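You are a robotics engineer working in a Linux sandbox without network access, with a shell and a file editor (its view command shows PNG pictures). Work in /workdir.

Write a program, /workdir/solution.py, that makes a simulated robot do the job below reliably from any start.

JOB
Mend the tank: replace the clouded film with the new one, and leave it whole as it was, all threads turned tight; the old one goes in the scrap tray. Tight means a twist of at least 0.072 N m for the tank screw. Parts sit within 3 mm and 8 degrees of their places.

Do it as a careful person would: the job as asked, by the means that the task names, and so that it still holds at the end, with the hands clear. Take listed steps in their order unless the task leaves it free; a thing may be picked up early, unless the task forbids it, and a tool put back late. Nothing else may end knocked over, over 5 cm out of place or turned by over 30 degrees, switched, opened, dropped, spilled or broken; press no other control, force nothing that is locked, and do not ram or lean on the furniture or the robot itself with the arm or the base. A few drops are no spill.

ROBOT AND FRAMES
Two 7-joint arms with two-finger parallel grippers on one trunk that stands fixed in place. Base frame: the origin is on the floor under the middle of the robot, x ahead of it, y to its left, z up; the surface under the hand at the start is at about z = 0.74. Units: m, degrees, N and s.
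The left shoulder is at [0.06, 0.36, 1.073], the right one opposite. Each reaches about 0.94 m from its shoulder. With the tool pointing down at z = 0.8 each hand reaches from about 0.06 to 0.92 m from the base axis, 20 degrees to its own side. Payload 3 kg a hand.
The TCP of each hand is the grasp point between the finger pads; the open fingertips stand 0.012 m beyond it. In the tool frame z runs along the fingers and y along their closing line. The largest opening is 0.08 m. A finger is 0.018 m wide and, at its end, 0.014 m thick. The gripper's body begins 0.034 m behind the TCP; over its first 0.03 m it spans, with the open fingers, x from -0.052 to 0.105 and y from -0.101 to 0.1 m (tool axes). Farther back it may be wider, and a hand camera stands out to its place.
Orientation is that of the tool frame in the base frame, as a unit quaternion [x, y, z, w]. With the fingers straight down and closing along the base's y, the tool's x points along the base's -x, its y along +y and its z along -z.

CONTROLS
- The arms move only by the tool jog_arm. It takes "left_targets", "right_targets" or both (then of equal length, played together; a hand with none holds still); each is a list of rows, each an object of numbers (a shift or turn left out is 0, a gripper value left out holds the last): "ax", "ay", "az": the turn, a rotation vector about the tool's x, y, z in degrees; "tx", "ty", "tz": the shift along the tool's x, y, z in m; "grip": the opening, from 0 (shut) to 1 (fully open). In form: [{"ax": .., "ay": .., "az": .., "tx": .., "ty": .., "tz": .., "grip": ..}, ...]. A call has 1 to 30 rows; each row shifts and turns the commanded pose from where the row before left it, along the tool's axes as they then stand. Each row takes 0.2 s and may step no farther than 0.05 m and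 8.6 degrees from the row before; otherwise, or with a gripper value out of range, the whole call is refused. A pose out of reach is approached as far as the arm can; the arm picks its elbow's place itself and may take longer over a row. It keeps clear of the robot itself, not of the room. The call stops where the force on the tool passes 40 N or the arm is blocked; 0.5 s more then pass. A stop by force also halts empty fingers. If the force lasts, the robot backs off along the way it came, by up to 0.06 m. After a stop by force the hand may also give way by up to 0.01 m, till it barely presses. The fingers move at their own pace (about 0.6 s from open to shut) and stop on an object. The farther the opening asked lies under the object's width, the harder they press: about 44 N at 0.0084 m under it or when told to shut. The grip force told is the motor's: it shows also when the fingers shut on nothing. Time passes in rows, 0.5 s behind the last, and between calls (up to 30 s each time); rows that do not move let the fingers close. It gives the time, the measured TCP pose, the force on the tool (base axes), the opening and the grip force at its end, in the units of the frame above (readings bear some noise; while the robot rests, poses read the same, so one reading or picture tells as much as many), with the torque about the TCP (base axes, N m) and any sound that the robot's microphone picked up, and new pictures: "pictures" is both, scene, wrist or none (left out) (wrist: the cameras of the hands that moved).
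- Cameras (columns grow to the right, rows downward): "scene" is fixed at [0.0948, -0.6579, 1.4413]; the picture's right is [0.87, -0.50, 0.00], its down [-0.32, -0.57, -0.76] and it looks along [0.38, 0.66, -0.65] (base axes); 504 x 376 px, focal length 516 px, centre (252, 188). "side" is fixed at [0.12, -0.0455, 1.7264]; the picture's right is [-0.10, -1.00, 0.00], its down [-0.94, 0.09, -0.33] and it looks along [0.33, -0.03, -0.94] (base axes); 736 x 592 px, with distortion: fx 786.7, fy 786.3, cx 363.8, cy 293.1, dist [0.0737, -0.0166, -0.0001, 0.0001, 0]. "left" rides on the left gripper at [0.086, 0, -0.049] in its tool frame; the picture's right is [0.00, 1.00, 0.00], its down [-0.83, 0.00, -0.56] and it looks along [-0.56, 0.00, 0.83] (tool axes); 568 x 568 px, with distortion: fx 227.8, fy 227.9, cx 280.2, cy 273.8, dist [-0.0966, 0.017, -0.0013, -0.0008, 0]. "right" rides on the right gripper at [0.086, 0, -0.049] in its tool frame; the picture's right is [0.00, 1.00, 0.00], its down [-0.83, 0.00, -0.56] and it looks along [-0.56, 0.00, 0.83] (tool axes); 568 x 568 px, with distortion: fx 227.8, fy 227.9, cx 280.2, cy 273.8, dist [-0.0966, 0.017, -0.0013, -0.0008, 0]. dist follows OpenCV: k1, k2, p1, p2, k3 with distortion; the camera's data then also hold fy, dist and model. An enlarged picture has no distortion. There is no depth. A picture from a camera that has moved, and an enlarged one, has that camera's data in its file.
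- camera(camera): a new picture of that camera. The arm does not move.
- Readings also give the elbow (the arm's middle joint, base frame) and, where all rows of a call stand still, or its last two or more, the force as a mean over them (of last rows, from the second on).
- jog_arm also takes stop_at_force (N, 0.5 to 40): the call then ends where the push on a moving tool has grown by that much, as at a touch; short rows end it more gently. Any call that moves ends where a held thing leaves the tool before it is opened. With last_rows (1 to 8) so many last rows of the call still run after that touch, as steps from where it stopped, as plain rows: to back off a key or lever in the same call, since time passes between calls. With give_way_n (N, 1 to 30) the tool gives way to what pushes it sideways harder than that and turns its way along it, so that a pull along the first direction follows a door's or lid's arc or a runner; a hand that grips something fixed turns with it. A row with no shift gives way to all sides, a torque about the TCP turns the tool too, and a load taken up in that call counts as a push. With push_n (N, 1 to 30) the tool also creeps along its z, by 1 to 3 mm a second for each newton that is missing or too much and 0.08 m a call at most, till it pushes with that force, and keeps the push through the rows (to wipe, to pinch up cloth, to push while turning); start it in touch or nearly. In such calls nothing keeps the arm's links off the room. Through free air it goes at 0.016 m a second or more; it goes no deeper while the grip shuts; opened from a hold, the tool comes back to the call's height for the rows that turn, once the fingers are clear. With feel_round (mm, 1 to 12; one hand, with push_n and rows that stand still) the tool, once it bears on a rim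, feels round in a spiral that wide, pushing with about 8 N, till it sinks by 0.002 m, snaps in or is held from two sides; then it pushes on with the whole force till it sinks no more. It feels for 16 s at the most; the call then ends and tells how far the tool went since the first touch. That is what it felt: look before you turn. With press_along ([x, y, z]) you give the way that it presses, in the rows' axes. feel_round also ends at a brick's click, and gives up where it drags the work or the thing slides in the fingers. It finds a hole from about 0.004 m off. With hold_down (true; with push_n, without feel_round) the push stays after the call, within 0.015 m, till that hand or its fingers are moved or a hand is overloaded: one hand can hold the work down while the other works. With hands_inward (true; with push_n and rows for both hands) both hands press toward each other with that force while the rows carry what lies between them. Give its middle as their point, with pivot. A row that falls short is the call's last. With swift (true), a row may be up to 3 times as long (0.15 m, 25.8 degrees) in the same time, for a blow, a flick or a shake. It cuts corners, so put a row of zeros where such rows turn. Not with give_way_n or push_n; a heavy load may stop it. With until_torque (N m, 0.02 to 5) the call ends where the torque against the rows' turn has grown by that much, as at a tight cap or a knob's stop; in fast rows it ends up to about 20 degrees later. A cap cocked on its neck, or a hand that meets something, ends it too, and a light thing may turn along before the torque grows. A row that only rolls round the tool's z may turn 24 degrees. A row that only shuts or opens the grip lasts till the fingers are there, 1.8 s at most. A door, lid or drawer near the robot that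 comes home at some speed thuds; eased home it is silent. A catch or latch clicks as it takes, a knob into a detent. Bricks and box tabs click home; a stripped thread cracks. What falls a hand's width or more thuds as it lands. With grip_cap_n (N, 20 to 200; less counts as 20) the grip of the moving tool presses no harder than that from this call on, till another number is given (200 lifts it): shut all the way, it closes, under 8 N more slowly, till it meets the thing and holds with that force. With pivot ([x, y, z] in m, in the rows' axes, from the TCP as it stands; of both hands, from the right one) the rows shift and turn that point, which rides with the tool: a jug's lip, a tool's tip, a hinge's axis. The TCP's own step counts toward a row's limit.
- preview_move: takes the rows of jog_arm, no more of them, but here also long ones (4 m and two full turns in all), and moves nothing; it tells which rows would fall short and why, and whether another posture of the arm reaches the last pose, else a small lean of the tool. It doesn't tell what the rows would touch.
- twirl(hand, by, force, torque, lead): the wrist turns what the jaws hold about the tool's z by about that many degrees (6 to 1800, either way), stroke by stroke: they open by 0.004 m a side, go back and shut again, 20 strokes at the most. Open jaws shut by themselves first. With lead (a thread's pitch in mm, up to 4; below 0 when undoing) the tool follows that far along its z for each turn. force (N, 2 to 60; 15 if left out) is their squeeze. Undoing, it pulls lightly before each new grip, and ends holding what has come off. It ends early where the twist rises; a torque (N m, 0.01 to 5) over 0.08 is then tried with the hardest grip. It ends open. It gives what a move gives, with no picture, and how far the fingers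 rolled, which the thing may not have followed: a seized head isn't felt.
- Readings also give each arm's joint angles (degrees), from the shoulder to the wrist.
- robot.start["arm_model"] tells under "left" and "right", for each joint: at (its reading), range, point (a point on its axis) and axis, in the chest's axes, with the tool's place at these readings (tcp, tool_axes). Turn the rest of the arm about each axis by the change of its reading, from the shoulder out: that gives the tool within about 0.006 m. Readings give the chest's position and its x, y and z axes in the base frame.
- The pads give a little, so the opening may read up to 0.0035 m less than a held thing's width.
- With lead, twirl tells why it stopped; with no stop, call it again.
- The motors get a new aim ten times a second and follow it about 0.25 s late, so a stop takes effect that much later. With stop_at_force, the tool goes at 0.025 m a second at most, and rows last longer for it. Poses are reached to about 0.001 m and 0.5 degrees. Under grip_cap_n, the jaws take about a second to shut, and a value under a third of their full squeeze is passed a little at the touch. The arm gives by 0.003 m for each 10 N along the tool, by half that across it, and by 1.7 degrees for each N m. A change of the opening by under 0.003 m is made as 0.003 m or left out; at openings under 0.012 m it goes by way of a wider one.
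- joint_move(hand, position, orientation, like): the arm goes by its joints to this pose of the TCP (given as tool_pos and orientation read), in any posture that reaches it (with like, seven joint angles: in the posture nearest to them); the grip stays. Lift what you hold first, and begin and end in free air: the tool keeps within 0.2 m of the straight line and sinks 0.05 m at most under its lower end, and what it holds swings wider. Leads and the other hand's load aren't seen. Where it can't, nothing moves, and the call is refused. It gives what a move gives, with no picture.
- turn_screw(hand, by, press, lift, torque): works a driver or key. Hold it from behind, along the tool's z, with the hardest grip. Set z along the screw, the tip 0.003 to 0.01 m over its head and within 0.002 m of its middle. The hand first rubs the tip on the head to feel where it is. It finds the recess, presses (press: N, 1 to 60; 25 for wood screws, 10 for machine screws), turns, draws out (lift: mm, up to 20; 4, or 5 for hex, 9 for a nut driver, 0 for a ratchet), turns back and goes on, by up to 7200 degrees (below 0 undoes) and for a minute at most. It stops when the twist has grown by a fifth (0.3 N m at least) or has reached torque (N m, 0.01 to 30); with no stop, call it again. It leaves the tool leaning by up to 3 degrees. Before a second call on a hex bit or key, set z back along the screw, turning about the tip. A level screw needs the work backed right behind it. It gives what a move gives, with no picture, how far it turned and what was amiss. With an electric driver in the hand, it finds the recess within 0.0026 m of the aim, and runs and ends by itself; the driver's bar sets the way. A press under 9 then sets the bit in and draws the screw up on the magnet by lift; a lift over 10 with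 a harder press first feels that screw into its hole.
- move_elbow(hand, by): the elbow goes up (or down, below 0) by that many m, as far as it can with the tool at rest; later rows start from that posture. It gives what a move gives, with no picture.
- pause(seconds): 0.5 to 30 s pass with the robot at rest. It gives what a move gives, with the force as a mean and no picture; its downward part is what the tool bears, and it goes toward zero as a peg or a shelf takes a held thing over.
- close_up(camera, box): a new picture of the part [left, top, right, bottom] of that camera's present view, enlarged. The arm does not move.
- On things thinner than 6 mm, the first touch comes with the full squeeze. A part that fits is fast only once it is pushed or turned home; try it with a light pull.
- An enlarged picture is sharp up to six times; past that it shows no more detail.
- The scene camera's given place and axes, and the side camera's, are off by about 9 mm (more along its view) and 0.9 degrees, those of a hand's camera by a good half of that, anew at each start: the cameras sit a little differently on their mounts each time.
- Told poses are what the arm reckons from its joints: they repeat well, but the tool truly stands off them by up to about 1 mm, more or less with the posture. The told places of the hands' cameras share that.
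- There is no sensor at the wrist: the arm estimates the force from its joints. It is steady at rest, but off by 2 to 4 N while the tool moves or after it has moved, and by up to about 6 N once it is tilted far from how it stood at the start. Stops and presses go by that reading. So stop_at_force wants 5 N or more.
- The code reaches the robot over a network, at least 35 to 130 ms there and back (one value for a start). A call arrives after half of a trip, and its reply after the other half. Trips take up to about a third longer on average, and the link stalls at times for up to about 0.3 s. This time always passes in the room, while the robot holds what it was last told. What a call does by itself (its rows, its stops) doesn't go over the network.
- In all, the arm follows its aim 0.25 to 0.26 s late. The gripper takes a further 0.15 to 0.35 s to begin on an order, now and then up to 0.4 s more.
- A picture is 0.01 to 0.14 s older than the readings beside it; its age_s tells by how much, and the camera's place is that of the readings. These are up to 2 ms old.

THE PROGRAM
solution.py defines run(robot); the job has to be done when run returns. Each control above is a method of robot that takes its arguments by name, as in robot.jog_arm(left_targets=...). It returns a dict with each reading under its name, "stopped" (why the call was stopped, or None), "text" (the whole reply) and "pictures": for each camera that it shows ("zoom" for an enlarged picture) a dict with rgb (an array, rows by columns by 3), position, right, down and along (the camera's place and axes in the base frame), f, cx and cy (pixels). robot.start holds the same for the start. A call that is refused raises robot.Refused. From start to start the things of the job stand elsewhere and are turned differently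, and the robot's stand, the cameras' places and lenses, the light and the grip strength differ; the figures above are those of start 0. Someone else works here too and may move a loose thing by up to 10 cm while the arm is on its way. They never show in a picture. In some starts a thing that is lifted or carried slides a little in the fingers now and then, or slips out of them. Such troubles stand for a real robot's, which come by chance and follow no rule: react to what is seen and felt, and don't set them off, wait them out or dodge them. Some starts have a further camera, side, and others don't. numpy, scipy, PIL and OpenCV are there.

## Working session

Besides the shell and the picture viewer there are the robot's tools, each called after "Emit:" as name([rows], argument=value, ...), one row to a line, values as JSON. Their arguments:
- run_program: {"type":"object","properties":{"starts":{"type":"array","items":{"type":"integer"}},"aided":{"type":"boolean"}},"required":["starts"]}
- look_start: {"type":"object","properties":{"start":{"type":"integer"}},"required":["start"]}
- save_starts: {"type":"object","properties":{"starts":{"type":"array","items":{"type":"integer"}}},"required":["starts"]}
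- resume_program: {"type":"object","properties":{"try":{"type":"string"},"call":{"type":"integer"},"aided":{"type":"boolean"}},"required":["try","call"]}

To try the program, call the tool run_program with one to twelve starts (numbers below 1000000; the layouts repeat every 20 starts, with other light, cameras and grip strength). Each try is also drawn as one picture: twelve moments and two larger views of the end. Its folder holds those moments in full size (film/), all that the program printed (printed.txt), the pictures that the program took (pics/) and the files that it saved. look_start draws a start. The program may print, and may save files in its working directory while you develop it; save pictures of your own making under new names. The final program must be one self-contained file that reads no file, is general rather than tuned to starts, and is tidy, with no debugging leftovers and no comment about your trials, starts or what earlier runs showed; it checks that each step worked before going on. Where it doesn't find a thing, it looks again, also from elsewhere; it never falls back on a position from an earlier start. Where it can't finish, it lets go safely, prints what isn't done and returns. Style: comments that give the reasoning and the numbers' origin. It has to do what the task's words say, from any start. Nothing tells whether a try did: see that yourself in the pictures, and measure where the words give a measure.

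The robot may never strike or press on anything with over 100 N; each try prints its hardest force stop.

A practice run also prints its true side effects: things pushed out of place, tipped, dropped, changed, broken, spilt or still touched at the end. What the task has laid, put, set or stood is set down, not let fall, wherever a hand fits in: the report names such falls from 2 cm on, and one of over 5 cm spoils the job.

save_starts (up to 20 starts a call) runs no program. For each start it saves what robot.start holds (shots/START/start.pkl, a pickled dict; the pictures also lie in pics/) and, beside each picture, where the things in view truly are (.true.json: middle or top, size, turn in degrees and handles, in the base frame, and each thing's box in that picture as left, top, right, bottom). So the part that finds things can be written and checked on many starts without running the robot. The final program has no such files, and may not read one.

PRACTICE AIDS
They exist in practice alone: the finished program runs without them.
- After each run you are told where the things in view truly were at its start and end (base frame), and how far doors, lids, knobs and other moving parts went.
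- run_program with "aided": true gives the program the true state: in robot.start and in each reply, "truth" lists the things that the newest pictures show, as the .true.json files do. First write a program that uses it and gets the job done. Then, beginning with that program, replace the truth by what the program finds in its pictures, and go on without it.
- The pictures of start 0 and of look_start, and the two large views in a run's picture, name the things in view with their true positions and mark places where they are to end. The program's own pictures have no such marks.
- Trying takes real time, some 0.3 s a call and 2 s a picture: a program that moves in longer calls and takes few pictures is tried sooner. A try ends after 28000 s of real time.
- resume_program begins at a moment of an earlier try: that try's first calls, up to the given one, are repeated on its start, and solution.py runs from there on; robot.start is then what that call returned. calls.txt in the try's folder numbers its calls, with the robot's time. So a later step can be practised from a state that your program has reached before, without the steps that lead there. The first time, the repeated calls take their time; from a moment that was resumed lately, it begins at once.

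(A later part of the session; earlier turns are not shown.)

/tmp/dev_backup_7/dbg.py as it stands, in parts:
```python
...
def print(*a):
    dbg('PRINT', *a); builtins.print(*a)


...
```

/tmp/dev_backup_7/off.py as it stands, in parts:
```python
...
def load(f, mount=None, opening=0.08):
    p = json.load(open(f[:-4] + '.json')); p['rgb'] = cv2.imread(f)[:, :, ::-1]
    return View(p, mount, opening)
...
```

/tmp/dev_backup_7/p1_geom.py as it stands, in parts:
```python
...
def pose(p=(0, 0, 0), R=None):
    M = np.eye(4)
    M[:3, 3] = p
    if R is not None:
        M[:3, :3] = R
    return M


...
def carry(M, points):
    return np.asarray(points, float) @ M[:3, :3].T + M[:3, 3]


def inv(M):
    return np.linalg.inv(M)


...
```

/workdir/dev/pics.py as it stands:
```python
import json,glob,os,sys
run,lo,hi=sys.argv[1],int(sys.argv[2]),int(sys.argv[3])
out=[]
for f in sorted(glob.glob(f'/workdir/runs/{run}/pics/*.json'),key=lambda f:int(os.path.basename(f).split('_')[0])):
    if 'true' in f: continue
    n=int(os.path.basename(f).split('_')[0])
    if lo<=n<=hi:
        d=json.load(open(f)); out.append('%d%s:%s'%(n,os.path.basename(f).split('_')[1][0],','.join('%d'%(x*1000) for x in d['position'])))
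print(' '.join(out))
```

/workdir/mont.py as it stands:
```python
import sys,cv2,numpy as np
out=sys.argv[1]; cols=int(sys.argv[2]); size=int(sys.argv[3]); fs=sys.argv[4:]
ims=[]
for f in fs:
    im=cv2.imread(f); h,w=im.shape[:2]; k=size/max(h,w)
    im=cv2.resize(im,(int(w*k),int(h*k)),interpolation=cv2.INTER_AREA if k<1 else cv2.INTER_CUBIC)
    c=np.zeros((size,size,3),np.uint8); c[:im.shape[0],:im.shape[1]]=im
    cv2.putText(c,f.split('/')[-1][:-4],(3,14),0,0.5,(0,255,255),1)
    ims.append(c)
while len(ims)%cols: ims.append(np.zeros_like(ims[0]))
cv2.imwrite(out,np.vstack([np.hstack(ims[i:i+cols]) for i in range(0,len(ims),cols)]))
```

View /workdir/v/a.png

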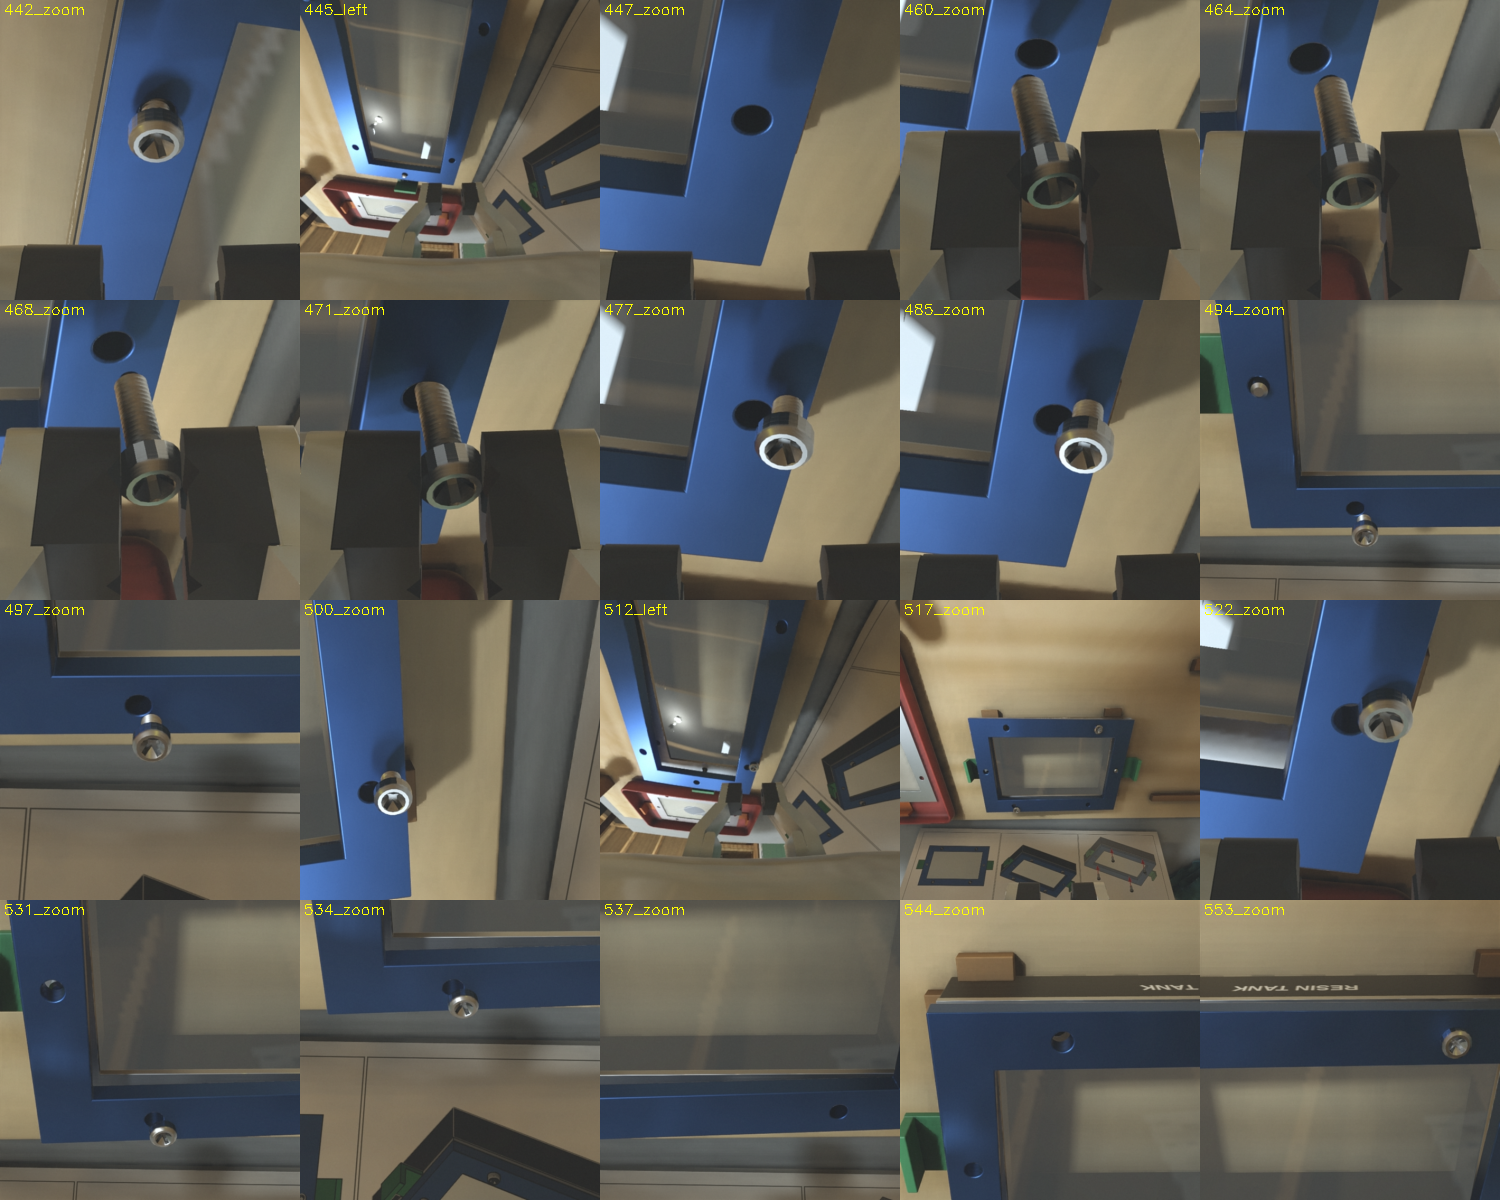

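```bash
cd /workdir && cat > dev/tcp.py <<'PY'
"""TCP pose at each picture of a run, with its call number."""
import json,glob,os,sys,numpy as np
sys.path.insert(0,'/tmp'); import final_v2 as S
from scipy.spatial.transform import Rotation
run,lo,hi=sys.argv[1],int(sys.argv[2]),int(sys.argv[3])
calls=[l.split() for l in open(f'/workdir/runs/{run}/calls.txt')]
pc=[c for c in calls if c[3] in ('camera','close_up')]
fs=[f for f in sorted(glob.glob(f'/workdir/runs/{run}/pics/*.json'),key=lambda f:int(os.path.basename(f).split('_')[0])) if 'true' not in f and not os.path.basename(f).startswith('000')]
assert len(fs)==len(pc),(len(fs),len(pc))
for f,c in zip(fs,pc):
    n=int(os.path.basename(f).split('_')[0])
    if lo<=n<=hi:
        d=json.load(open(f)); axes=np.column_stack([d[k] for k in ('right','down','along')])
        T=S.pose(d['position'],Rotation.from_matrix(axes).as_matrix())@S.inv(S.CAMERA)
        print('pic',n,'call',c[0],c[1],'tcp %.1f %.1f %.1f'%tuple(T[:3,3]*1000),'z-axis %.1f %.1f'%tuple(np.degrees(T[:2,2])),'tip %.1f %.1f'%tuple(S.carry(T,(0,0,0.0253))[:2]*1000))
PY
python dev/tcp.py 044_start140 415 490; cat dev/dbg.py | head -80; cat build.sh
```

```text
pic 417 call 370 660.6 tcp 484.8 -26.7 828.4 z-axis -0.1 0.1 tip 484.8 -26.7
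pic 419 call 372 661.9 tcp 484.8 -26.7 828.4 z-axis -0.1 0.1 tip 484.8 -26.6
pic 422 call 375 665.6 tcp 347.0 189.1 802.1 z-axis 0.1 -0.1 tip 347.0 189.0
pic 424 call 377 666.7 tcp 347.0 189.1 802.1 z-axis 0.1 -0.1 tip 347.0 189.0
pic 432 call 385 677.9 tcp 484.9 -25.2 817.0 z-axis 0.1 -0.1 tip 485.0 -25.3
pic 435 call 388 680.9 tcp 484.3 -25.8 810.9 z-axis 2.7 1.1 tip 485.5 -25.3
pic 442 call 394 688.5 tcp 484.8 -26.1 828.7 z-axis 0.3 -0.0 tip 485.0 -26.2
pic 445 call 397 691.9 tcp 577.6 -125.8 829.7 z-axis 0.1 0.0 tip 577.6 -125.8
pic 447 call 399 693.1 tcp 577.6 -125.8 829.7 z-axis 0.1 0.0 tip 577.6 -125.8
pic 450 call 402 697.4 tcp 345.8 155.0 802.0 z-axis 0.0 0.0 tip 345.8 155.0
pic 452 call 404 698.5 tcp 345.7 155.0 802.0 z-axis 0.0 0.0 tip 345.7 155.0
pic 460 call 412 709.6 tcp 580.6 -125.7 817.6 z-axis 0.0 -0.2 tip 580.6 -125.8
pic 464 call 416 713.6 tcp 579.0 -126.2 817.4 z-axis 10.6 3.3 tip 583.6 -124.8
pic 468 call 420 717.4 tcp 579.4 -127.5 817.6 z-axis 9.2 2.9 tip 583.4 -126.2
pic 471 call 423 720.5 tcp 578.8 -125.2 810.0 z-axis 8.5 2.7 tip 582.5 -124.0
pic 477 call 428 726.0 tcp 577.7 -125.5 828.2 z-axis 0.1 -0.2 tip 577.8 -125.6
pic 483 call 434 731.5 tcp 578.7 -125.5 829.2 z-axis -0.1 -0.1 tip 578.7 -125.6
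pic 485 call 436 732.6 tcp 578.7 -125.5 829.2 z-axis -0.1 -0.1 tip 578.7 -125.6
pic 488 call 439 737.0 tcp 348.1 156.1 802.3 z-axis 0.0 -0.0 tip 348.1 156.0
pic 490 call 441 738.1 tcp 348.1 156.1 802.3 z-axis 0.0 -0.0 tip 348.1 156.0
import pickle, builtins
np.set_printoptions(precision=2, suppress=True, linewidth=250)
_LOG = open('log.txt', 'w'); _N = {'pic': 0, 'call': 0, 't': 0.0, 'truth': None}
def dbg(*a):
    _LOG.write('[%d %.0f] ' % (_N['call'], _N['t']) + ' '.join(str(x) for x in a) + '\n'); _LOG.flush()
def vec(M): return np.r_[M[:3, 3] * 1000, Rotation.from_matrix(M[:3, :3]).as_rotvec(degrees=True)]
def dbg_move(h, rows, options):
    r = h.reply; P = h.pose
    err = np.r_[(P[:3, 3] - h.aim[:3, 3]) * 1000, Rotation.from_matrix(P[:3, :3] @ h.aim[:3, :3].T).as_rotvec(degrees=True)]
    ex = {k: v for k, v in r.items() if not k.startswith(('left', 'right', 'chest')) and k not in ('text', 'pictures', 'truth', 'time_s') and v is not None}
    dbg('  ', h.side[0], len(rows), options or '', 'at', P[:3, 3] * 1000, 'yaw %.0f' % h.yaw(P), 'err', err, 'F', h.reading('wrist_force'), 'M', h.reading('moment'), 'open %.1f/%.0f' % (h.opening * 1000, h.reading('grasp_force')), 'J7', h.reading('joint angles')[6], str(ex)[:200] if ex else '')
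def dbg_pic(h, reply):
    _N['pic'] += 1
    tr = reply.get('truth')
    if tr is not None:
        tr = tr['things'] if isinstance(tr, dict) else tr
        L = [(t['name'][:7], t['centre'], t['yaw'], t['tilt']) for t in tr if 'centre' in t and t['name'] in ('film', 'clouded film', 'blue clamp ring', 'tank screw', 'resin tank body', 'stubby screwdriver')]
        _N['raw'] = tr
        for x in L:
            if x[0] == 'stubby ':
                if x[2] != _N.get('driver'): dbg('DRIVER', x[1:])
                _N['driver'] = x[2]
        L = [x for x in L if x not in (_N['truth'] or []) and x[0] != 'stubby ']; _N['truth'] = [(t['name'][:7], t['centre'], t['yaw'], t['tilt']) for t in tr if 'tilt' in t and 'centre' in t]
        if L: dbg('      truth', str(L).replace(' ', '').replace("'", ''))
def dbg_fit(view, part, M, found, share):
    model = part.edges; model.name = part.name.replace(' ', '_')
    dbg('    fit', model.name, 'share %.2f' % share, 'pose', found[:3, 3] * 1000, 'head %.2f tilt %.2f' % (heading(found), tilt(found)), 'moved', vec(inv(M) @ found), dbg_paint(view, found))
    im = np.ascontiguousarray(view.rgb[:, :, ::-1].astype(np.uint8))
    rows = np.array(model.rows); P = carry(found, rows[:, :3])
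    sight = carry(inv(found), view.eye[:3, 3]) - rows[:, :3]
    f1, f2 = (sight * rows[:, 6:9]).sum(1) > 0, (sight * rows[:, 9:12]).sum(1) > 0
    use = ((f1 != f2) if model.hue else (f1 | f2)) & view.shows(P)
    for u in view.project(P[use]): cv2.circle(im, tuple(int(n) for n in np.round(u * 16)), 12, (0, 255, 255), -1, cv2.LINE_AA, 4)
    cv2.imwrite('fit_%03d_%s.jpg' % (_N['call'], model.name), im)
    _FITS.append(dict(index=_N['pic'] - 1, call=_N['call'], model=model.name, M=M, found=found, share=share, mount=view.mount, opening=view.opening)); pickle.dump(_FITS, open('fits.pkl', 'wb'))
_FITS = []
class Counted:
    def __init__(s, robot): s._r = robot
    def __getattr__(s, k):
        f = getattr(s._r, k)
        if k in ('start', 'Refused'): return f
        def g(**kw):
            out = f(**kw); _N['call'] += 1; _N['t'] = out.get('time_s', _N['t']); return out
        return g
def print(*a):
    dbg('PRINT', *a); builtins.print(*a)


def save(job, tag='state'):
    d = {k: v for k, v in vars(job).items() if k not in ('left', 'right', 'robot')}
    pickle.dump(dict(d, mounts=(job.left.mount, job.right.mount), aims=(job.left.aim, job.right.aim), call=_N['call']), open(tag + '.pkl', 'wb'))



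def dbg_paint(view, M):
    P = carry(M, [(x * MM, y * MM, 0) for x in range(-70, 71, 10) for y in (-47, 47) if abs(x) != 50] + [(x * MM, y * MM, 0) for x in (-79, 79) for y in range(-45, 46, 10) if abs(y) > 10])
    P = P[view.shows(P)]
    if not len(P): return ''
    c = view.colours(view.project(P)[None])[0]
    return 'paint v %.0f pic %.0f blue %.2f' % (np.median(c.max(-1)), np.median(view.rgb.max(-1)), np.median(blueness(c)))


def screw_overlay(v, head, axis):
    im = np.ascontiguousarray(v.rgb[:, :, ::-1].astype(np.uint8))
    depth, radius, angle, rim, end, weight = SCREW_OUTLINE.T
    sight = unit(v.eye[:3, 3] - head); side = unit(np.cross(axis, sight)); front = np.cross(side, axis)
    pts = head + np.column_stack([depth, radius * np.cos(angle), radius * np.sin(angle)]) @ np.stack([axis, front, side])
    shown = ((end == 0) | (end * (axis @ sight) < -0.1)) & (weight > 0)
    for u in v.project(pts[shown]): cv2.circle(im, tuple(int(n) for n in np.round(u * 16)), 14, (0, 255, 255), -1, cv2.LINE_AA, 4)
    return im
def dbg_screw(view, head, axis, score, held=None, mouth=None):
    if mouth is not None: dbg('    HOLE score %.2f' % score, 'off', (head - mouth) * 1000, 'axis', axis)
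    else: dbg('    SCREW score %.2f' % score, 'head', head * 1000, 'axis', axis, '' if held is None else 'held %s' % vec(held))
    cv2.imwrite('fit_%03d_screw.jpg' % _N['call'], screw_overlay(view, head, axis))
_SHOTS = []
def keep(v, tag, **kw):
    tr = [t for t in _N.get('raw', []) if t['name'] == 'tank screw']
    _SHOTS.append(dict(index=_N['pic'] - 1, call=_N['call'], tag=tag, mount=v.mount, opening=v.opening, truth=tr, **kw)); pickle.dump(_SHOTS, open('shots.pkl', 'wb'))
def dbg_free(view, head, axis, score, shine):
    dbg('    FREE score %.2f shine %.2f' % (score, shine), 'head', head * 1000, 'axis', axis)
#!/bin/bash
# dev build: with logging
cd /workdir; cat dev/p1_geom.py dev/dbg.py dev/p2_fit.py dev/p3_find.py dev/p3b_screw.py <(echo; echo) dev/p4_hand.py dev/p5_job.py "$@" > solution.py; python -m py_compile solution.py
```

```bash
cd /workdir && python dev/pics.py 044_start115 440 830
```

```text
445z:466,109,863 448z:472,106,857 453z:466,108,875 456z:560,8,875 458z:560,8,875 462z:330,289,848 464z:330,289,848 472z:558,7,862 476z:557,6,862 480z:557,5,860 484z:556,8,861 488z:555,7,861 491z:558,7,852 518z:560,7,874 520z:560,7,874 523z:330,289,848 525z:330,289,848 529z:296,-11,916 532z:292,-11,917 535z:391,71,917 544z:558,6,862 547z:559,5,853 556z:557,5,875 559z:557,105,875 561z:557,105,875 564z:328,255,849 566z:328,255,849 574z:558,104,863 577z:556,104,854 590z:556,104,875 593z:462,4,875 595z:462,4,875 598z:327,220,848 600z:327,220,848 608z:462,4,863 612z:469,11,850 616z:466,11,847 620z:464,14,837 646z:462,3,874 648z:462,3,874 651z:325,219,847 653z:325,219,847 657z:300,-10,916 660z:413,76,917 663z:463,-43,916 671z:464,4,862 677z:465,4,862 680z:464,7,847 706z:464,3,873 708z:464,3,873 711z:325,217,849 713z:325,217,849 717z:298,-10,916 720z:293,-12,917 723z:392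,70,917 731z:462,3,862 734z:465,2,854 737z:465,2,862 741z:466,1,862 744z:465,3,854 747z:465,3,862 750z:464,1,853 754z:464,1,862 757z:466,2,853 760z:466,2,861 764z:465,1,860 768z:467,2,860 771z:464,3,852 797z:462,3,874 799z:462,3,874 802z:326,217,847 804z:326,217,847 808z:302,-10,917 811z:299,-10,917 814z:398,73,917 822z:465,2,862 825z:467,1,855
```

```bash
cd /workdir && python dev/tcp.py 044_start115 456 850 | awk '$7>440' | grep -v -E " 8[67][0-9]\.[0-9] z" | cut -c1-90; A=runs/044_start115/pics; python mont.py v/a.png 6 250 $A/472_zoom.png $A/476_zoom.png $A/480_zoom.png $A/488_zoom.png $A/491_zoom.png $A/520_zoom.png $A/608_zoom.png $A/612_zoom.png $A/616_zoom.png $A/620_zoom.png $A/648_zoom.png $A/671_zoom.png $A/677_zoom.png $A/680_zoom.png $A/708_zoom.png $A/731_zoom.png $A/734_zoom.png $A/744_zoom.png $A/768_zoom.png $A/771_zoom.png $A/799_zoom.png $A/822_zoom.png $A/825_zoom.png $A/547_zoom.png
```

```text
pic 456 call 409 723.9 tcp 575.2 -76.3 826.0 z-axis -0.1 0.0 tip 575.2 -76.3
pic 458 call 411 725.2 tcp 575.1 -76.3 826.0 z-axis -0.1 0.0 tip 575.0 -76.3
pic 472 call 424 742.9 tcp 573.6 -77.1 813.7 z-axis 0.1 0.0 tip 573.6 -77.1
pic 476 call 428 747.0 tcp 573.5 -77.6 813.0 z-axis 1.7 0.3 tip 574.3 -77.5
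pic 480 call 432 751.3 tcp 573.4 -78.7 811.9 z-axis 1.7 0.3 tip 574.1 -78.6
pic 484 call 436 755.6 tcp 572.8 -76.4 813.0 z-axis 1.8 -0.1 tip 573.6 -76.4
pic 488 call 440 759.9 tcp 571.6 -77.3 812.6 z-axis 1.4 0.1 tip 572.2 -77.3
pic 491 call 443 763.1 tcp 574.3 -77.2 804.6 z-axis 1.8 -0.1 tip 575.1 -77.3
pic 518 call 468 815.4 tcp 574.7 -77.5 825.6 z-axis -0.1 0.0 tip 574.6 -77.5
pic 520 call 470 816.7 tcp 574.7 -77.5 825.6 z-axis -0.1 0.0 tip 574.6 -77.5
pic 544 call 493 852.1 tcp 572.5 -78.3 813.2 z-axis -0.3 -0.1 tip 572.3 -78.4
pic 547 call 496 855.3 tcp 572.8 -79.2 804.8 z-axis -2.0 -0.3 tip 571.9 -79.4
pic 556 call 505 868.9 tcp 572.8 -79.6 826.5 z-axis 0.4 0.1 tip 573.0 -79.6
pic 559 call 508 872.0 tcp 572.6 20.6 826.2 z-axis 0.5 0.1 tip 572.8 20.6
pic 561 call 510 873.4 tcp 572.7 20.6 826.3 z-axis 0.5 0.1 tip 572.9 20.6
pic 574 call 523 889.4 tcp 572.6 20.0 814.5 z-axis -0.0 -0.2 tip 572.6 19.9
pic 577 call 526 892.6 tcp 572.5 19.7 806.2 z-axis 1.9 0.1 tip 573.4 19.8
pic 590 call 538 913.8 tcp 571.2 20.1 826.7 z-axis -0.0 -0.1 tip 571.2 20.1
pic 593 call 541 917.1 tcp 477.4 -80.1 826.8 z-axis -0.0 -0.0 tip 477.4 -80.1
pic 595 call 543 918.4 tcp 477.4 -80.1 826.8 z-axis -0.0 -0.0 tip 477.4 -80.1
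pic 608 call 556 934.8 tcp 477.1 -80.0 814.4 z-axis -0.0 -0.0 tip 477.1 -80.0
pic 612 call 560 939.0 tcp 479.0 -79.9 814.0 z-axis -9.6 -9.7 tip 474.7 -84.2
pic 616 call 564 943.2 tcp 478.4 -80.9 813.4 z-axis -5.3 -10.6 tip 476.0 -85.5
pic 620 call 567 946.5 tcp 477.6 -78.7 805.3 z-axis -3.7 -11.4 tip 476.0 -83.7
pic 646 call 592 999.6 tcp 477.4 -81.1 825.7 z-axis 0.0 0.0 tip 477.4 -81.1
pic 648 call 594 1000.9 tcp 477.4 -81.1 825.7 z-axis 0.0 0.0 tip 477.4 -81.1
pic 671 call 617 1039.0 tcp 479.6 -80.1 813.6 z-axis -0.0 -0.1 tip 479.6 -80.1
pic 677 call 622 1053.4 tcp 479.8 -80.6 813.4 z-axis -0.1 0.1 tip 479.8 -80.6
pic 680 call 625 1056.7 tcp 479.9 -80.8 805.3 z-axis 0.3 -4.2 tip 480.1 -82.6
pic 706 call 650 1109.5 tcp 479.6 -80.7 824.6 z-axis -0.1 0.1 tip 479.6 -80.6
pic 708 call 652 1110.9 tcp 479.6 -80.7 824.6 z-axis -0.1 0.1 tip 479.6 -80.6
pic 731 call 675 1145.9 tcp 477.5 -81.2 813.2 z-axis -0.1 -0.0 tip 477.5 -81.2
pic 734 call 678 1149.2 tcp 478.1 -82.1 803.9 z-axis -2.7 0.5 tip 476.9 -81.8
pic 737 call 681 1151.9 tcp 478.0 -82.2 812.2 z-axis -2.7 0.5 tip 476.8 -82.0
pic 741 call 685 1156.0 tcp 478.6 -82.9 812.0 z-axis -2.7 0.5 tip 477.4 -82.6
pic 744 call 688 1159.2 tcp 478.4 -81.0 804.7 z-axis -2.3 0.3 tip 477.4 -80.9
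pic 747 call 691 1161.8 tcp 478.4 -80.9 812.1 z-axis -2.3 0.3 tip 477.4 -80.7
pic 750 call 694 1165.1 tcp 477.6 -82.8 803.6 z-axis -2.3 0.3 tip 476.6 -82.6
pic 754 call 697 1167.7 tcp 477.6 -83.0 812.2 z-axis -2.2 0.3 tip 476.6 -82.8
pic 757 call 700 1170.9 tcp 479.5 -82.1 803.8 z-axis -1.9 0.1 tip 478.6 -82.1
pic 760 call 703 1173.6 tcp 479.7 -82.3 811.5 z-axis -1.9 0.0 tip 478.9 -82.2
pic 764 call 707 1177.8 tcp 478.1 -83.3 811.6 z-axis -2.4 -0.3 tip 477.1 -83.4
pic 768 call 711 1182.1 tcp 480.1 -83.2 812.2 z-axis -2.0 -0.5 tip 479.3 -83.4
pic 771 call 714 1185.3 tcp 477.5 -81.3 804.2 z-axis -2.0 -0.5 tip 476.7 -81.5
pic 797 call 739 1238.1 tcp 477.8 -81.1 825.9 z-axis -0.1 -0.2 tip 477.7 -81.2
pic 799 call 741 1239.7 tcp 477.8 -81.1 825.9 z-axis -0.1 -0.2 tip 477.7 -81.2
pic 822 call 764 1274.7 tcp 479.9 -82.0 813.6 z-axis -0.1 -0.2 tip 479.9 -82.1
pic 825 call 767 1277.9 tcp 480.3 -82.6 805.6 z-axis -2.0 0.2 tip 479.4 -82.6
pic 833 call 775 1290.4 tcp 480.6 -81.2 825.4 z-axis 0.3 -0.1 tip 480.7 -81.2
pic 836 call 778 1293.5 tcp 480.8 18.2 825.6 z-axis 0.1 -0.0 tip 480.9 18.2
pic 839 call 780 1294.8 tcp 480.8 18.2 825.6 z-axis 0.1 -0.0 tip 480.9 18.2
```

View /workdir/v/a.png

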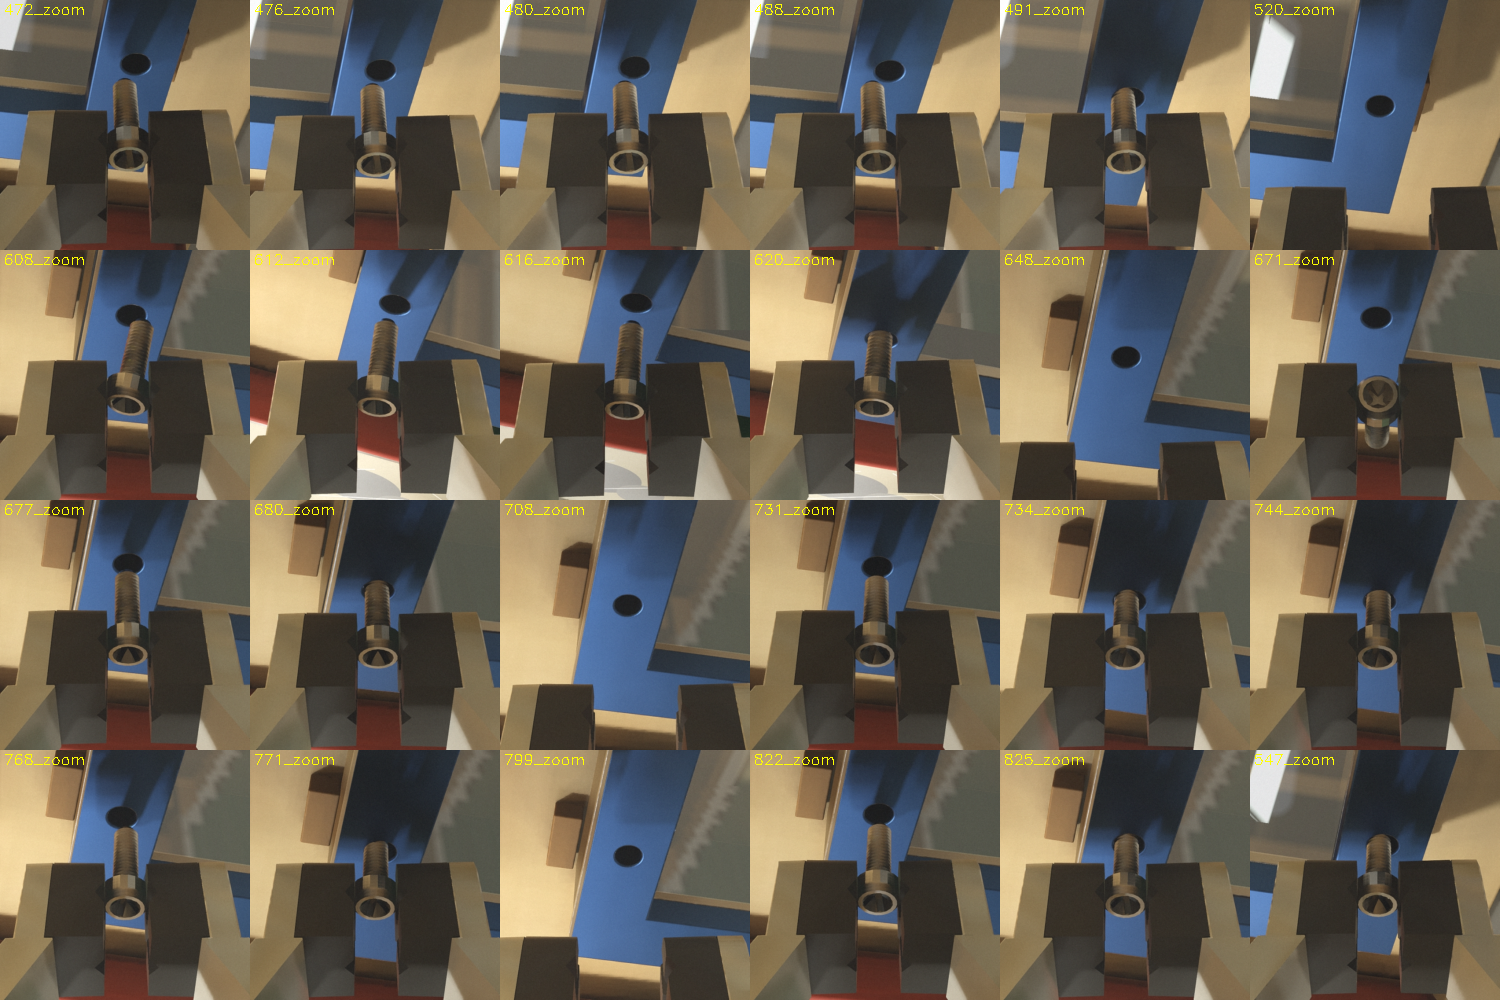

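```bash
cd /workdir && ./build.sh && cat L T S R | head -40; grep -n "def feed_screw" -A52 dev/p5_job.py | grep -n DBG; grep -n "def run" -A16 dev/p4_hand.py; grep -n "^def run" -A30 dev/p5_job.py | grep DBG
```

```text
#!/bin/bash
# L run from to [width]: log lines of calls from..to
awk -v a=$2 -v b=$3 '{n=substr($1,2)+0; if(n>=a && n<=b) print}' runs/$1/log.txt | sed -E "s/ +/ /g; s/\[ /[/g; s/ \]/]/g; s/'//g" | cut -c1-${4:-260}
#!/bin/bash
# T run from to [width]: compact log with screws' truth only
./L $1 $2 $3 700 | grep -vE " fit " | sed -E 's/head \[[^]]*\] axis \[[^]]*\] //; s/paint.*//; s/M \[[^]]*\] //; s/J7 [-0-9.]* //; s/\((film|bluecl|clouded),[^)]*\),?//g; s/tanksc,//g; s/\{stops so far.*//; s/ \(the readings.*//; s/; the commanded.*//' | grep -v "truth \[\]" | cut -c1-${4:-240}
#!/bin/bash
# S run from-step-regex [width]: key lines only
grep -E "STEP|TAP|PRINT|RISE|HELD|AIM|LANDED|SITS|SCREW|stopped|GRIPS" runs/$1/log.txt | sed -E "s/ +/ /g; s/\[ /[/g; s/ \]/]/g; s/'//g" | awk -v a="$2" -v b="$3" '$0 ~ "STEP " a {on=1} b != "" && $0 ~ "STEP " b {on=0} on' | sed -E 's/head \[[^]]*\] axis \[[^]]*\] //; s/err \[[^]]*\] //; s/M \[[^]]*\] //' | cut -c1-${4:-200}
#!/bin/bash
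# R run [from to]: recovery log
grep -E "STEP|PRINT|SCREW|MEASURED|stopped|truth" runs/$1/log.txt | awk -v a=${2:-0} -v b=${3:-99999} '{n=substr($1,2)+0; if(n>=a && n<=b) print}' | sed -E "s/ +/ /g; s/\[ /[/g; s/ \]/]/g; s/'//g; s/\((film|bluecl|clouded|resint),[^)]*\),?//g; s/tanksc,//g; s/err \[[^]]*\] //; s/M \[[^]]*\] //; s/F \[[^]]*\] //; s/\{stop_at_force[^}]*\} //; s/\(the readings.*//; s/head \[[^]]*\] axis \[[^]]*\] //; s/\{stopped: \"?stopped in row [0-9]+ \(left hand\): the force on the tool//; s/as much as was asked.*/asked/" | grep -v "truth \[\]" | cut -c1-170
13:398-            dbg('TAP', tap, 'aim %.1f' % (end * 1000), 'got %.2f' % ((hole[2, 3] - (hand.pose @ held)[2, 3]) * 1000))  #DBG
72:    def run(self, steps, **options):
73-        """Play the steps.  Returns whether they ran to their end."""
74-        for first in range(0, len(steps), 30):
75-            rows, last = self.rows(steps[first:first + 30])
76-            self.reply = self.robot.jog_arm(**{f'{self.side}_targets': rows}, **options)
77-            self.aim = last
78-            dbg_move(self, rows, options)  #DBG
79-            if self.reply['stopped'] or self.off_aim(12 * MM, 4):
80-                self.aim = self.pose
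81-                return False
82-        return True
83-
84-    def off_aim(self, distance, degrees):
85-        return (np.linalg.norm(self.pose[:3, 3] - self.aim[:3, 3]) > distance
86-                or angle_between(self.pose, self.aim) > degrees)
87-
88-    def go(self, *poses, step=0.04, pivot=(0, 0, 0), **options):
715-    robot = Counted(robot)  #DBG
723-        dbg('STEP', _); save(job, step.__name__)  #DBG
```

Emit:
run_program(starts=[115,140,142,106], aided=true)

```text
start 115: the program ran to its end; ended at 1286 s after 650 calls; force stops 1, the hardest at 40 N; side effects: none; picture: runs/045_start115/film.png
truly, at the start (base frame, m): film middle [0.52, 0.17, 0.761], turned -92.0 degrees; blue clamp ring middle [0.53, -0.025, 0.782], turned -90.0 degrees; tank screw middle [0.483, 0.025, 0.78], turned -90.0 degrees; tank screw middle [0.483, -0.075, 0.78], turned -90.0 degrees; tank screw middle [0.577, 0.025, 0.78], turned -90.0 degrees; tank screw middle [0.577, -0.075, 0.78], turned -90.0 degrees; clouded film middle [0.53, -0.025, 0.783], turned -90.0 degrees; scrap tray top [0.5, -0.255, 0.753], turned 90.0 degrees; teal work t-shirt middle [0.799, 0.365, 0.781], its own corners (two of the hem, then the upper outer ends) [[0.843, 0.501, 0.742], [0.817, 0.365, 0.741], [0.722, 0.451, 0.743], [0.878, 0.435, 0.741]], the middle of its top edge [0.79, 0.226, 0.749], 13% lying open; scrap tray middle [0.5, -0.255, 0.76], turned -90.0 degrees; resin tank leaflet middle [0.748, -0.001, 0.873], turned -88.0 degrees; folded teal t-shirt middle [0.477, 0.491, 0.769], turned -89.0 degrees; resin tank body middle [0.53, -0.025, 0.769], turned -90.0 degrees; folded teal t-shirt middle [0.494, 0.496, 0.749], turned -91.0 degrees; stubby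 screwdriver middle [0.335, -0.192, 0.797], turned 95.0 degrees; resin tank parts board middle [0.46, -0.025, 0.759], turned -90.0 degrees
truly, at the end (base frame, m): film middle [0.526, -0.028, 0.783], turned -90.0 degrees; blue clamp ring middle [0.526, -0.028, 0.782], turned -90.0 degrees; tank screw middle [0.479, 0.021, 0.78], turned -116.0 degrees; tank screw middle [0.479, -0.079, 0.78], turned 154.0 degrees; tank screw middle [0.573, 0.021, 0.78], turned -116.0 degrees; tank screw middle [0.573, -0.079, 0.78], turned -128.0 degrees; clouded film middle [0.497, -0.257, 0.761], turned 0.0 degrees; scrap tray top [0.499, -0.255, 0.753], turned 91.0 degrees; folded teal t-shirt middle [0.477, 0.491, 0.769], turned -89.0 degrees; stubby screwdriver middle [0.33, -0.194, 0.797], turned 94.0 degrees; folded teal t-shirt middle [0.494, 0.496, 0.749], turned -91.0 degrees; scrap tray middle [0.499, -0.255, 0.76], turned -89.0 degrees
The tank is mended.

start 140: the program ran to its end; ended at 1236 s after 624 calls; force stops 0; side effects: none; picture: runs/045_start140/film.png
truly, at the start (base frame, m): film middle [0.438, 0.14, 0.765], turned 82.0 degrees; blue clamp ring middle [0.53, -0.075, 0.782], turned -90.0 degrees; tank screw middle [0.483, -0.025, 0.78], turned -90.0 degrees; tank screw middle [0.483, -0.125, 0.78], turned -90.0 degrees; tank screw middle [0.577, -0.025, 0.78], turned -90.0 degrees; tank screw middle [0.577, -0.125, 0.78], turned -90.0 degrees; clouded film middle [0.53, -0.075, 0.783], turned -90.0 degrees; scrap tray top [0.5, -0.305, 0.753], turned 90.0 degrees; scrap tray middle [0.5, -0.305, 0.76], turned -90.0 degrees; stubby screwdriver middle [0.335, -0.242, 0.797], turned 95.0 degrees; resin tank body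 middle [0.53, -0.075, 0.769], turned -90.0 degrees; resin tank parts board middle [0.46, -0.075, 0.759], turned -90.0 degrees; resin tank leaflet middle [0.747, -0.097, 0.873], turned -92.0 degrees; folded teal t-shirt middle [0.476, 0.441, 0.769], turned -89.0 degrees
truly, at the end (base frame, m): film middle [0.531, -0.076, 0.783], turned -90.0 degrees; blue clamp ring middle [0.531, -0.077, 0.782], turned -90.0 degrees; tank screw middle [0.484, -0.026, 0.78], turned -27.0 degrees; tank screw middle [0.484, -0.126, 0.78], turned -149.0 degrees; tank screw middle [0.578, -0.027, 0.78], turned 167.0 degrees; tank screw middle [0.578, -0.127, 0.78], turned -109.0 degrees; clouded film middle [0.499, -0.307, 0.761], turned 0.0 degrees; scrap tray top [0.501, -0.306, 0.753], turned 90.0 degrees; folded teal t-shirt middle [0.476, 0.441, 0.769], turned -89.0 degrees; stubby screwdriver middle [0.336, -0.243, 0.797], turned 95.0 degrees; folded teal t-shirt middle [0.494, 0.446, 0.749], turned -91.0 degrees; scrap tray middle [0.501, -0.306, 0.76], turned -90.0 degrees
The tank is mended.

start 142: the program ran to its end; ended at 1295 s after 629 calls; force stops 0; side effects: none; picture: runs/045_start142/film.png
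truly, at the start (base frame, m): film middle [0.421, 0.352, 0.766], turned 176.0 degrees; blue clamp ring middle [0.53, 0.125, 0.782], turned -90.0 degrees; tank screw middle [0.483, 0.175, 0.78], turned -90.0 degrees; tank screw middle [0.483, 0.075, 0.78], turned -90.0 degrees; tank screw middle [0.577, 0.175, 0.78], turned -90.0 degrees; tank screw middle [0.577, 0.075, 0.78], turned -90.0 degrees; clouded film middle [0.53, 0.125, 0.783], turned -90.0 degrees; scrap tray top [0.5, -0.105, 0.753], turned 90.0 degrees; stubby screwdriver middle [0.335, -0.042, 0.797], turned 95.0 degrees; scrap tray middle [0.5, -0.105, 0.76], turned -90.0 degrees; resin tank parts board middle [0.46, 0.125, 0.759], turned -90.0 degrees; resin tank body middle [0.53, 0.125, 0.769], turned -90.0 degrees; folded teal t-shirt middle [0.477, 0.641, 0.769], turned -89.0 degrees; folded teal t-shirt middle [0.494, 0.646, 0.749], turned -91.0 degrees; resin tank leaflet middle [0.747, 0.05, 0.873], turned -91.0 degrees; teal work t-shirt middle [0.799, 0.515, 0.781], its own corners (two of the hem, then the upper outer ends) [[0.843, 0.651, 0.742], [0.817, 0.515, 0.741], [0.722, 0.601, 0.743], [0.878, 0.585, 0.741]], the middle of its top edge [0.79, 0.376, 0.749], 13% lying open
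truly, at the end (base frame, m): film middle [0.533, 0.115, 0.783], turned 90.0 degrees; blue clamp ring middle [0.533, 0.115, 0.782], turned -90.0 degrees; tank screw middle [0.486, 0.166, 0.78], turned -109.0 degrees; tank screw middle [0.486, 0.066, 0.78], turned -106.0 degrees; tank screw middle [0.58, 0.166, 0.78], turned 165.0 degrees; tank screw middle [0.58, 0.066, 0.78], turned -48.0 degrees; clouded film middle [0.5, -0.113, 0.761], turned 0.0 degrees; scrap tray top [0.502, -0.113, 0.753], turned 90.0 degrees; folded teal t-shirt middle [0.477, 0.641, 0.769], turned -89.0 degrees; stubby screwdriver middle [0.337, -0.049, 0.797], turned 95.0 degrees; folded teal t-shirt middle [0.494, 0.646, 0.749], turned -91.0 degrees; scrap tray middle [0.502, -0.113, 0.76], turned -90.0 degrees
The tank is mended.

start 106: the program ran to its end; ended at 1557 s after 841 calls; force stops 0; side effects: none; picture: runs/045_start106/film.png
truly, at the start (base frame, m): film middle [0.542, 0.152, 0.763], turned 78.0 degrees; blue clamp ring middle [0.53, -0.075, 0.782], turned -90.0 degrees; tank screw middle [0.483, -0.025, 0.78], turned -90.0 degrees; tank screw middle [0.483, -0.125, 0.78], turned -90.0 degrees; tank screw middle [0.577, -0.025, 0.78], turned -90.0 degrees; tank screw middle [0.577, -0.125, 0.78], turned -90.0 degrees; clouded film middle [0.53, -0.075, 0.783], turned -90.0 degrees; scrap tray top [0.5, -0.305, 0.753], turned 90.0 degrees; resin tank leaflet middle [0.748, -0.049, 0.873], turned -93.0 degrees; scrap tray middle [0.5, -0.305, 0.76], turned -90.0 degrees; stubby screwdriver middle [0.335, -0.242, 0.797], turned 95.0 degrees; teal work t-shirt middle [0.799, 0.315, 0.781], its own corners (two of the hem, then the upper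 outer ends) [[0.843, 0.451, 0.742], [0.817, 0.315, 0.741], [0.722, 0.401, 0.743], [0.878, 0.385, 0.741]], the middle of its top edge [0.79, 0.176, 0.749], 13% lying open; resin tank body middle [0.53, -0.075, 0.769], turned -90.0 degrees; resin tank parts board middle [0.46, -0.075, 0.759], turned -90.0 degrees; folded teal t-shirt middle [0.477, 0.441, 0.769], turned -89.0 degrees
truly, at the end (base frame, m): film middle [0.533, -0.075, 0.783], turned -90.0 degrees; blue clamp ring middle [0.534, -0.075, 0.782], turned -90.0 degrees; tank screw middle [0.486, -0.025, 0.78], turned -115.0 degrees; tank screw middle [0.486, -0.125, 0.78], turned -27.0 degrees; tank screw middle [0.58, -0.025, 0.78], turned -168.0 degrees; tank screw middle [0.58, -0.125, 0.78], turned -157.0 degrees; clouded film middle [0.5, -0.305, 0.761], turned 0.0 degrees; scrap tray top [0.502, -0.304, 0.753], turned 90.0 degrees; folded teal t-shirt middle [0.477, 0.441, 0.769], turned -89.0 degrees; stubby screwdriver middle [0.337, -0.242, 0.797], turned 95.0 degrees; folded teal t-shirt middle [0.494, 0.446, 0.749], turned -91.0 degrees; scrap tray middle [0.502, -0.304, 0.76], turned -90.0 degrees
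the new film does not go down; putting it back
the new film does not go down; putting it back
the new film does not go down; looking again
the new film does not go down; putting it back
the new film does not go down; looking again
The tank is mended.
```

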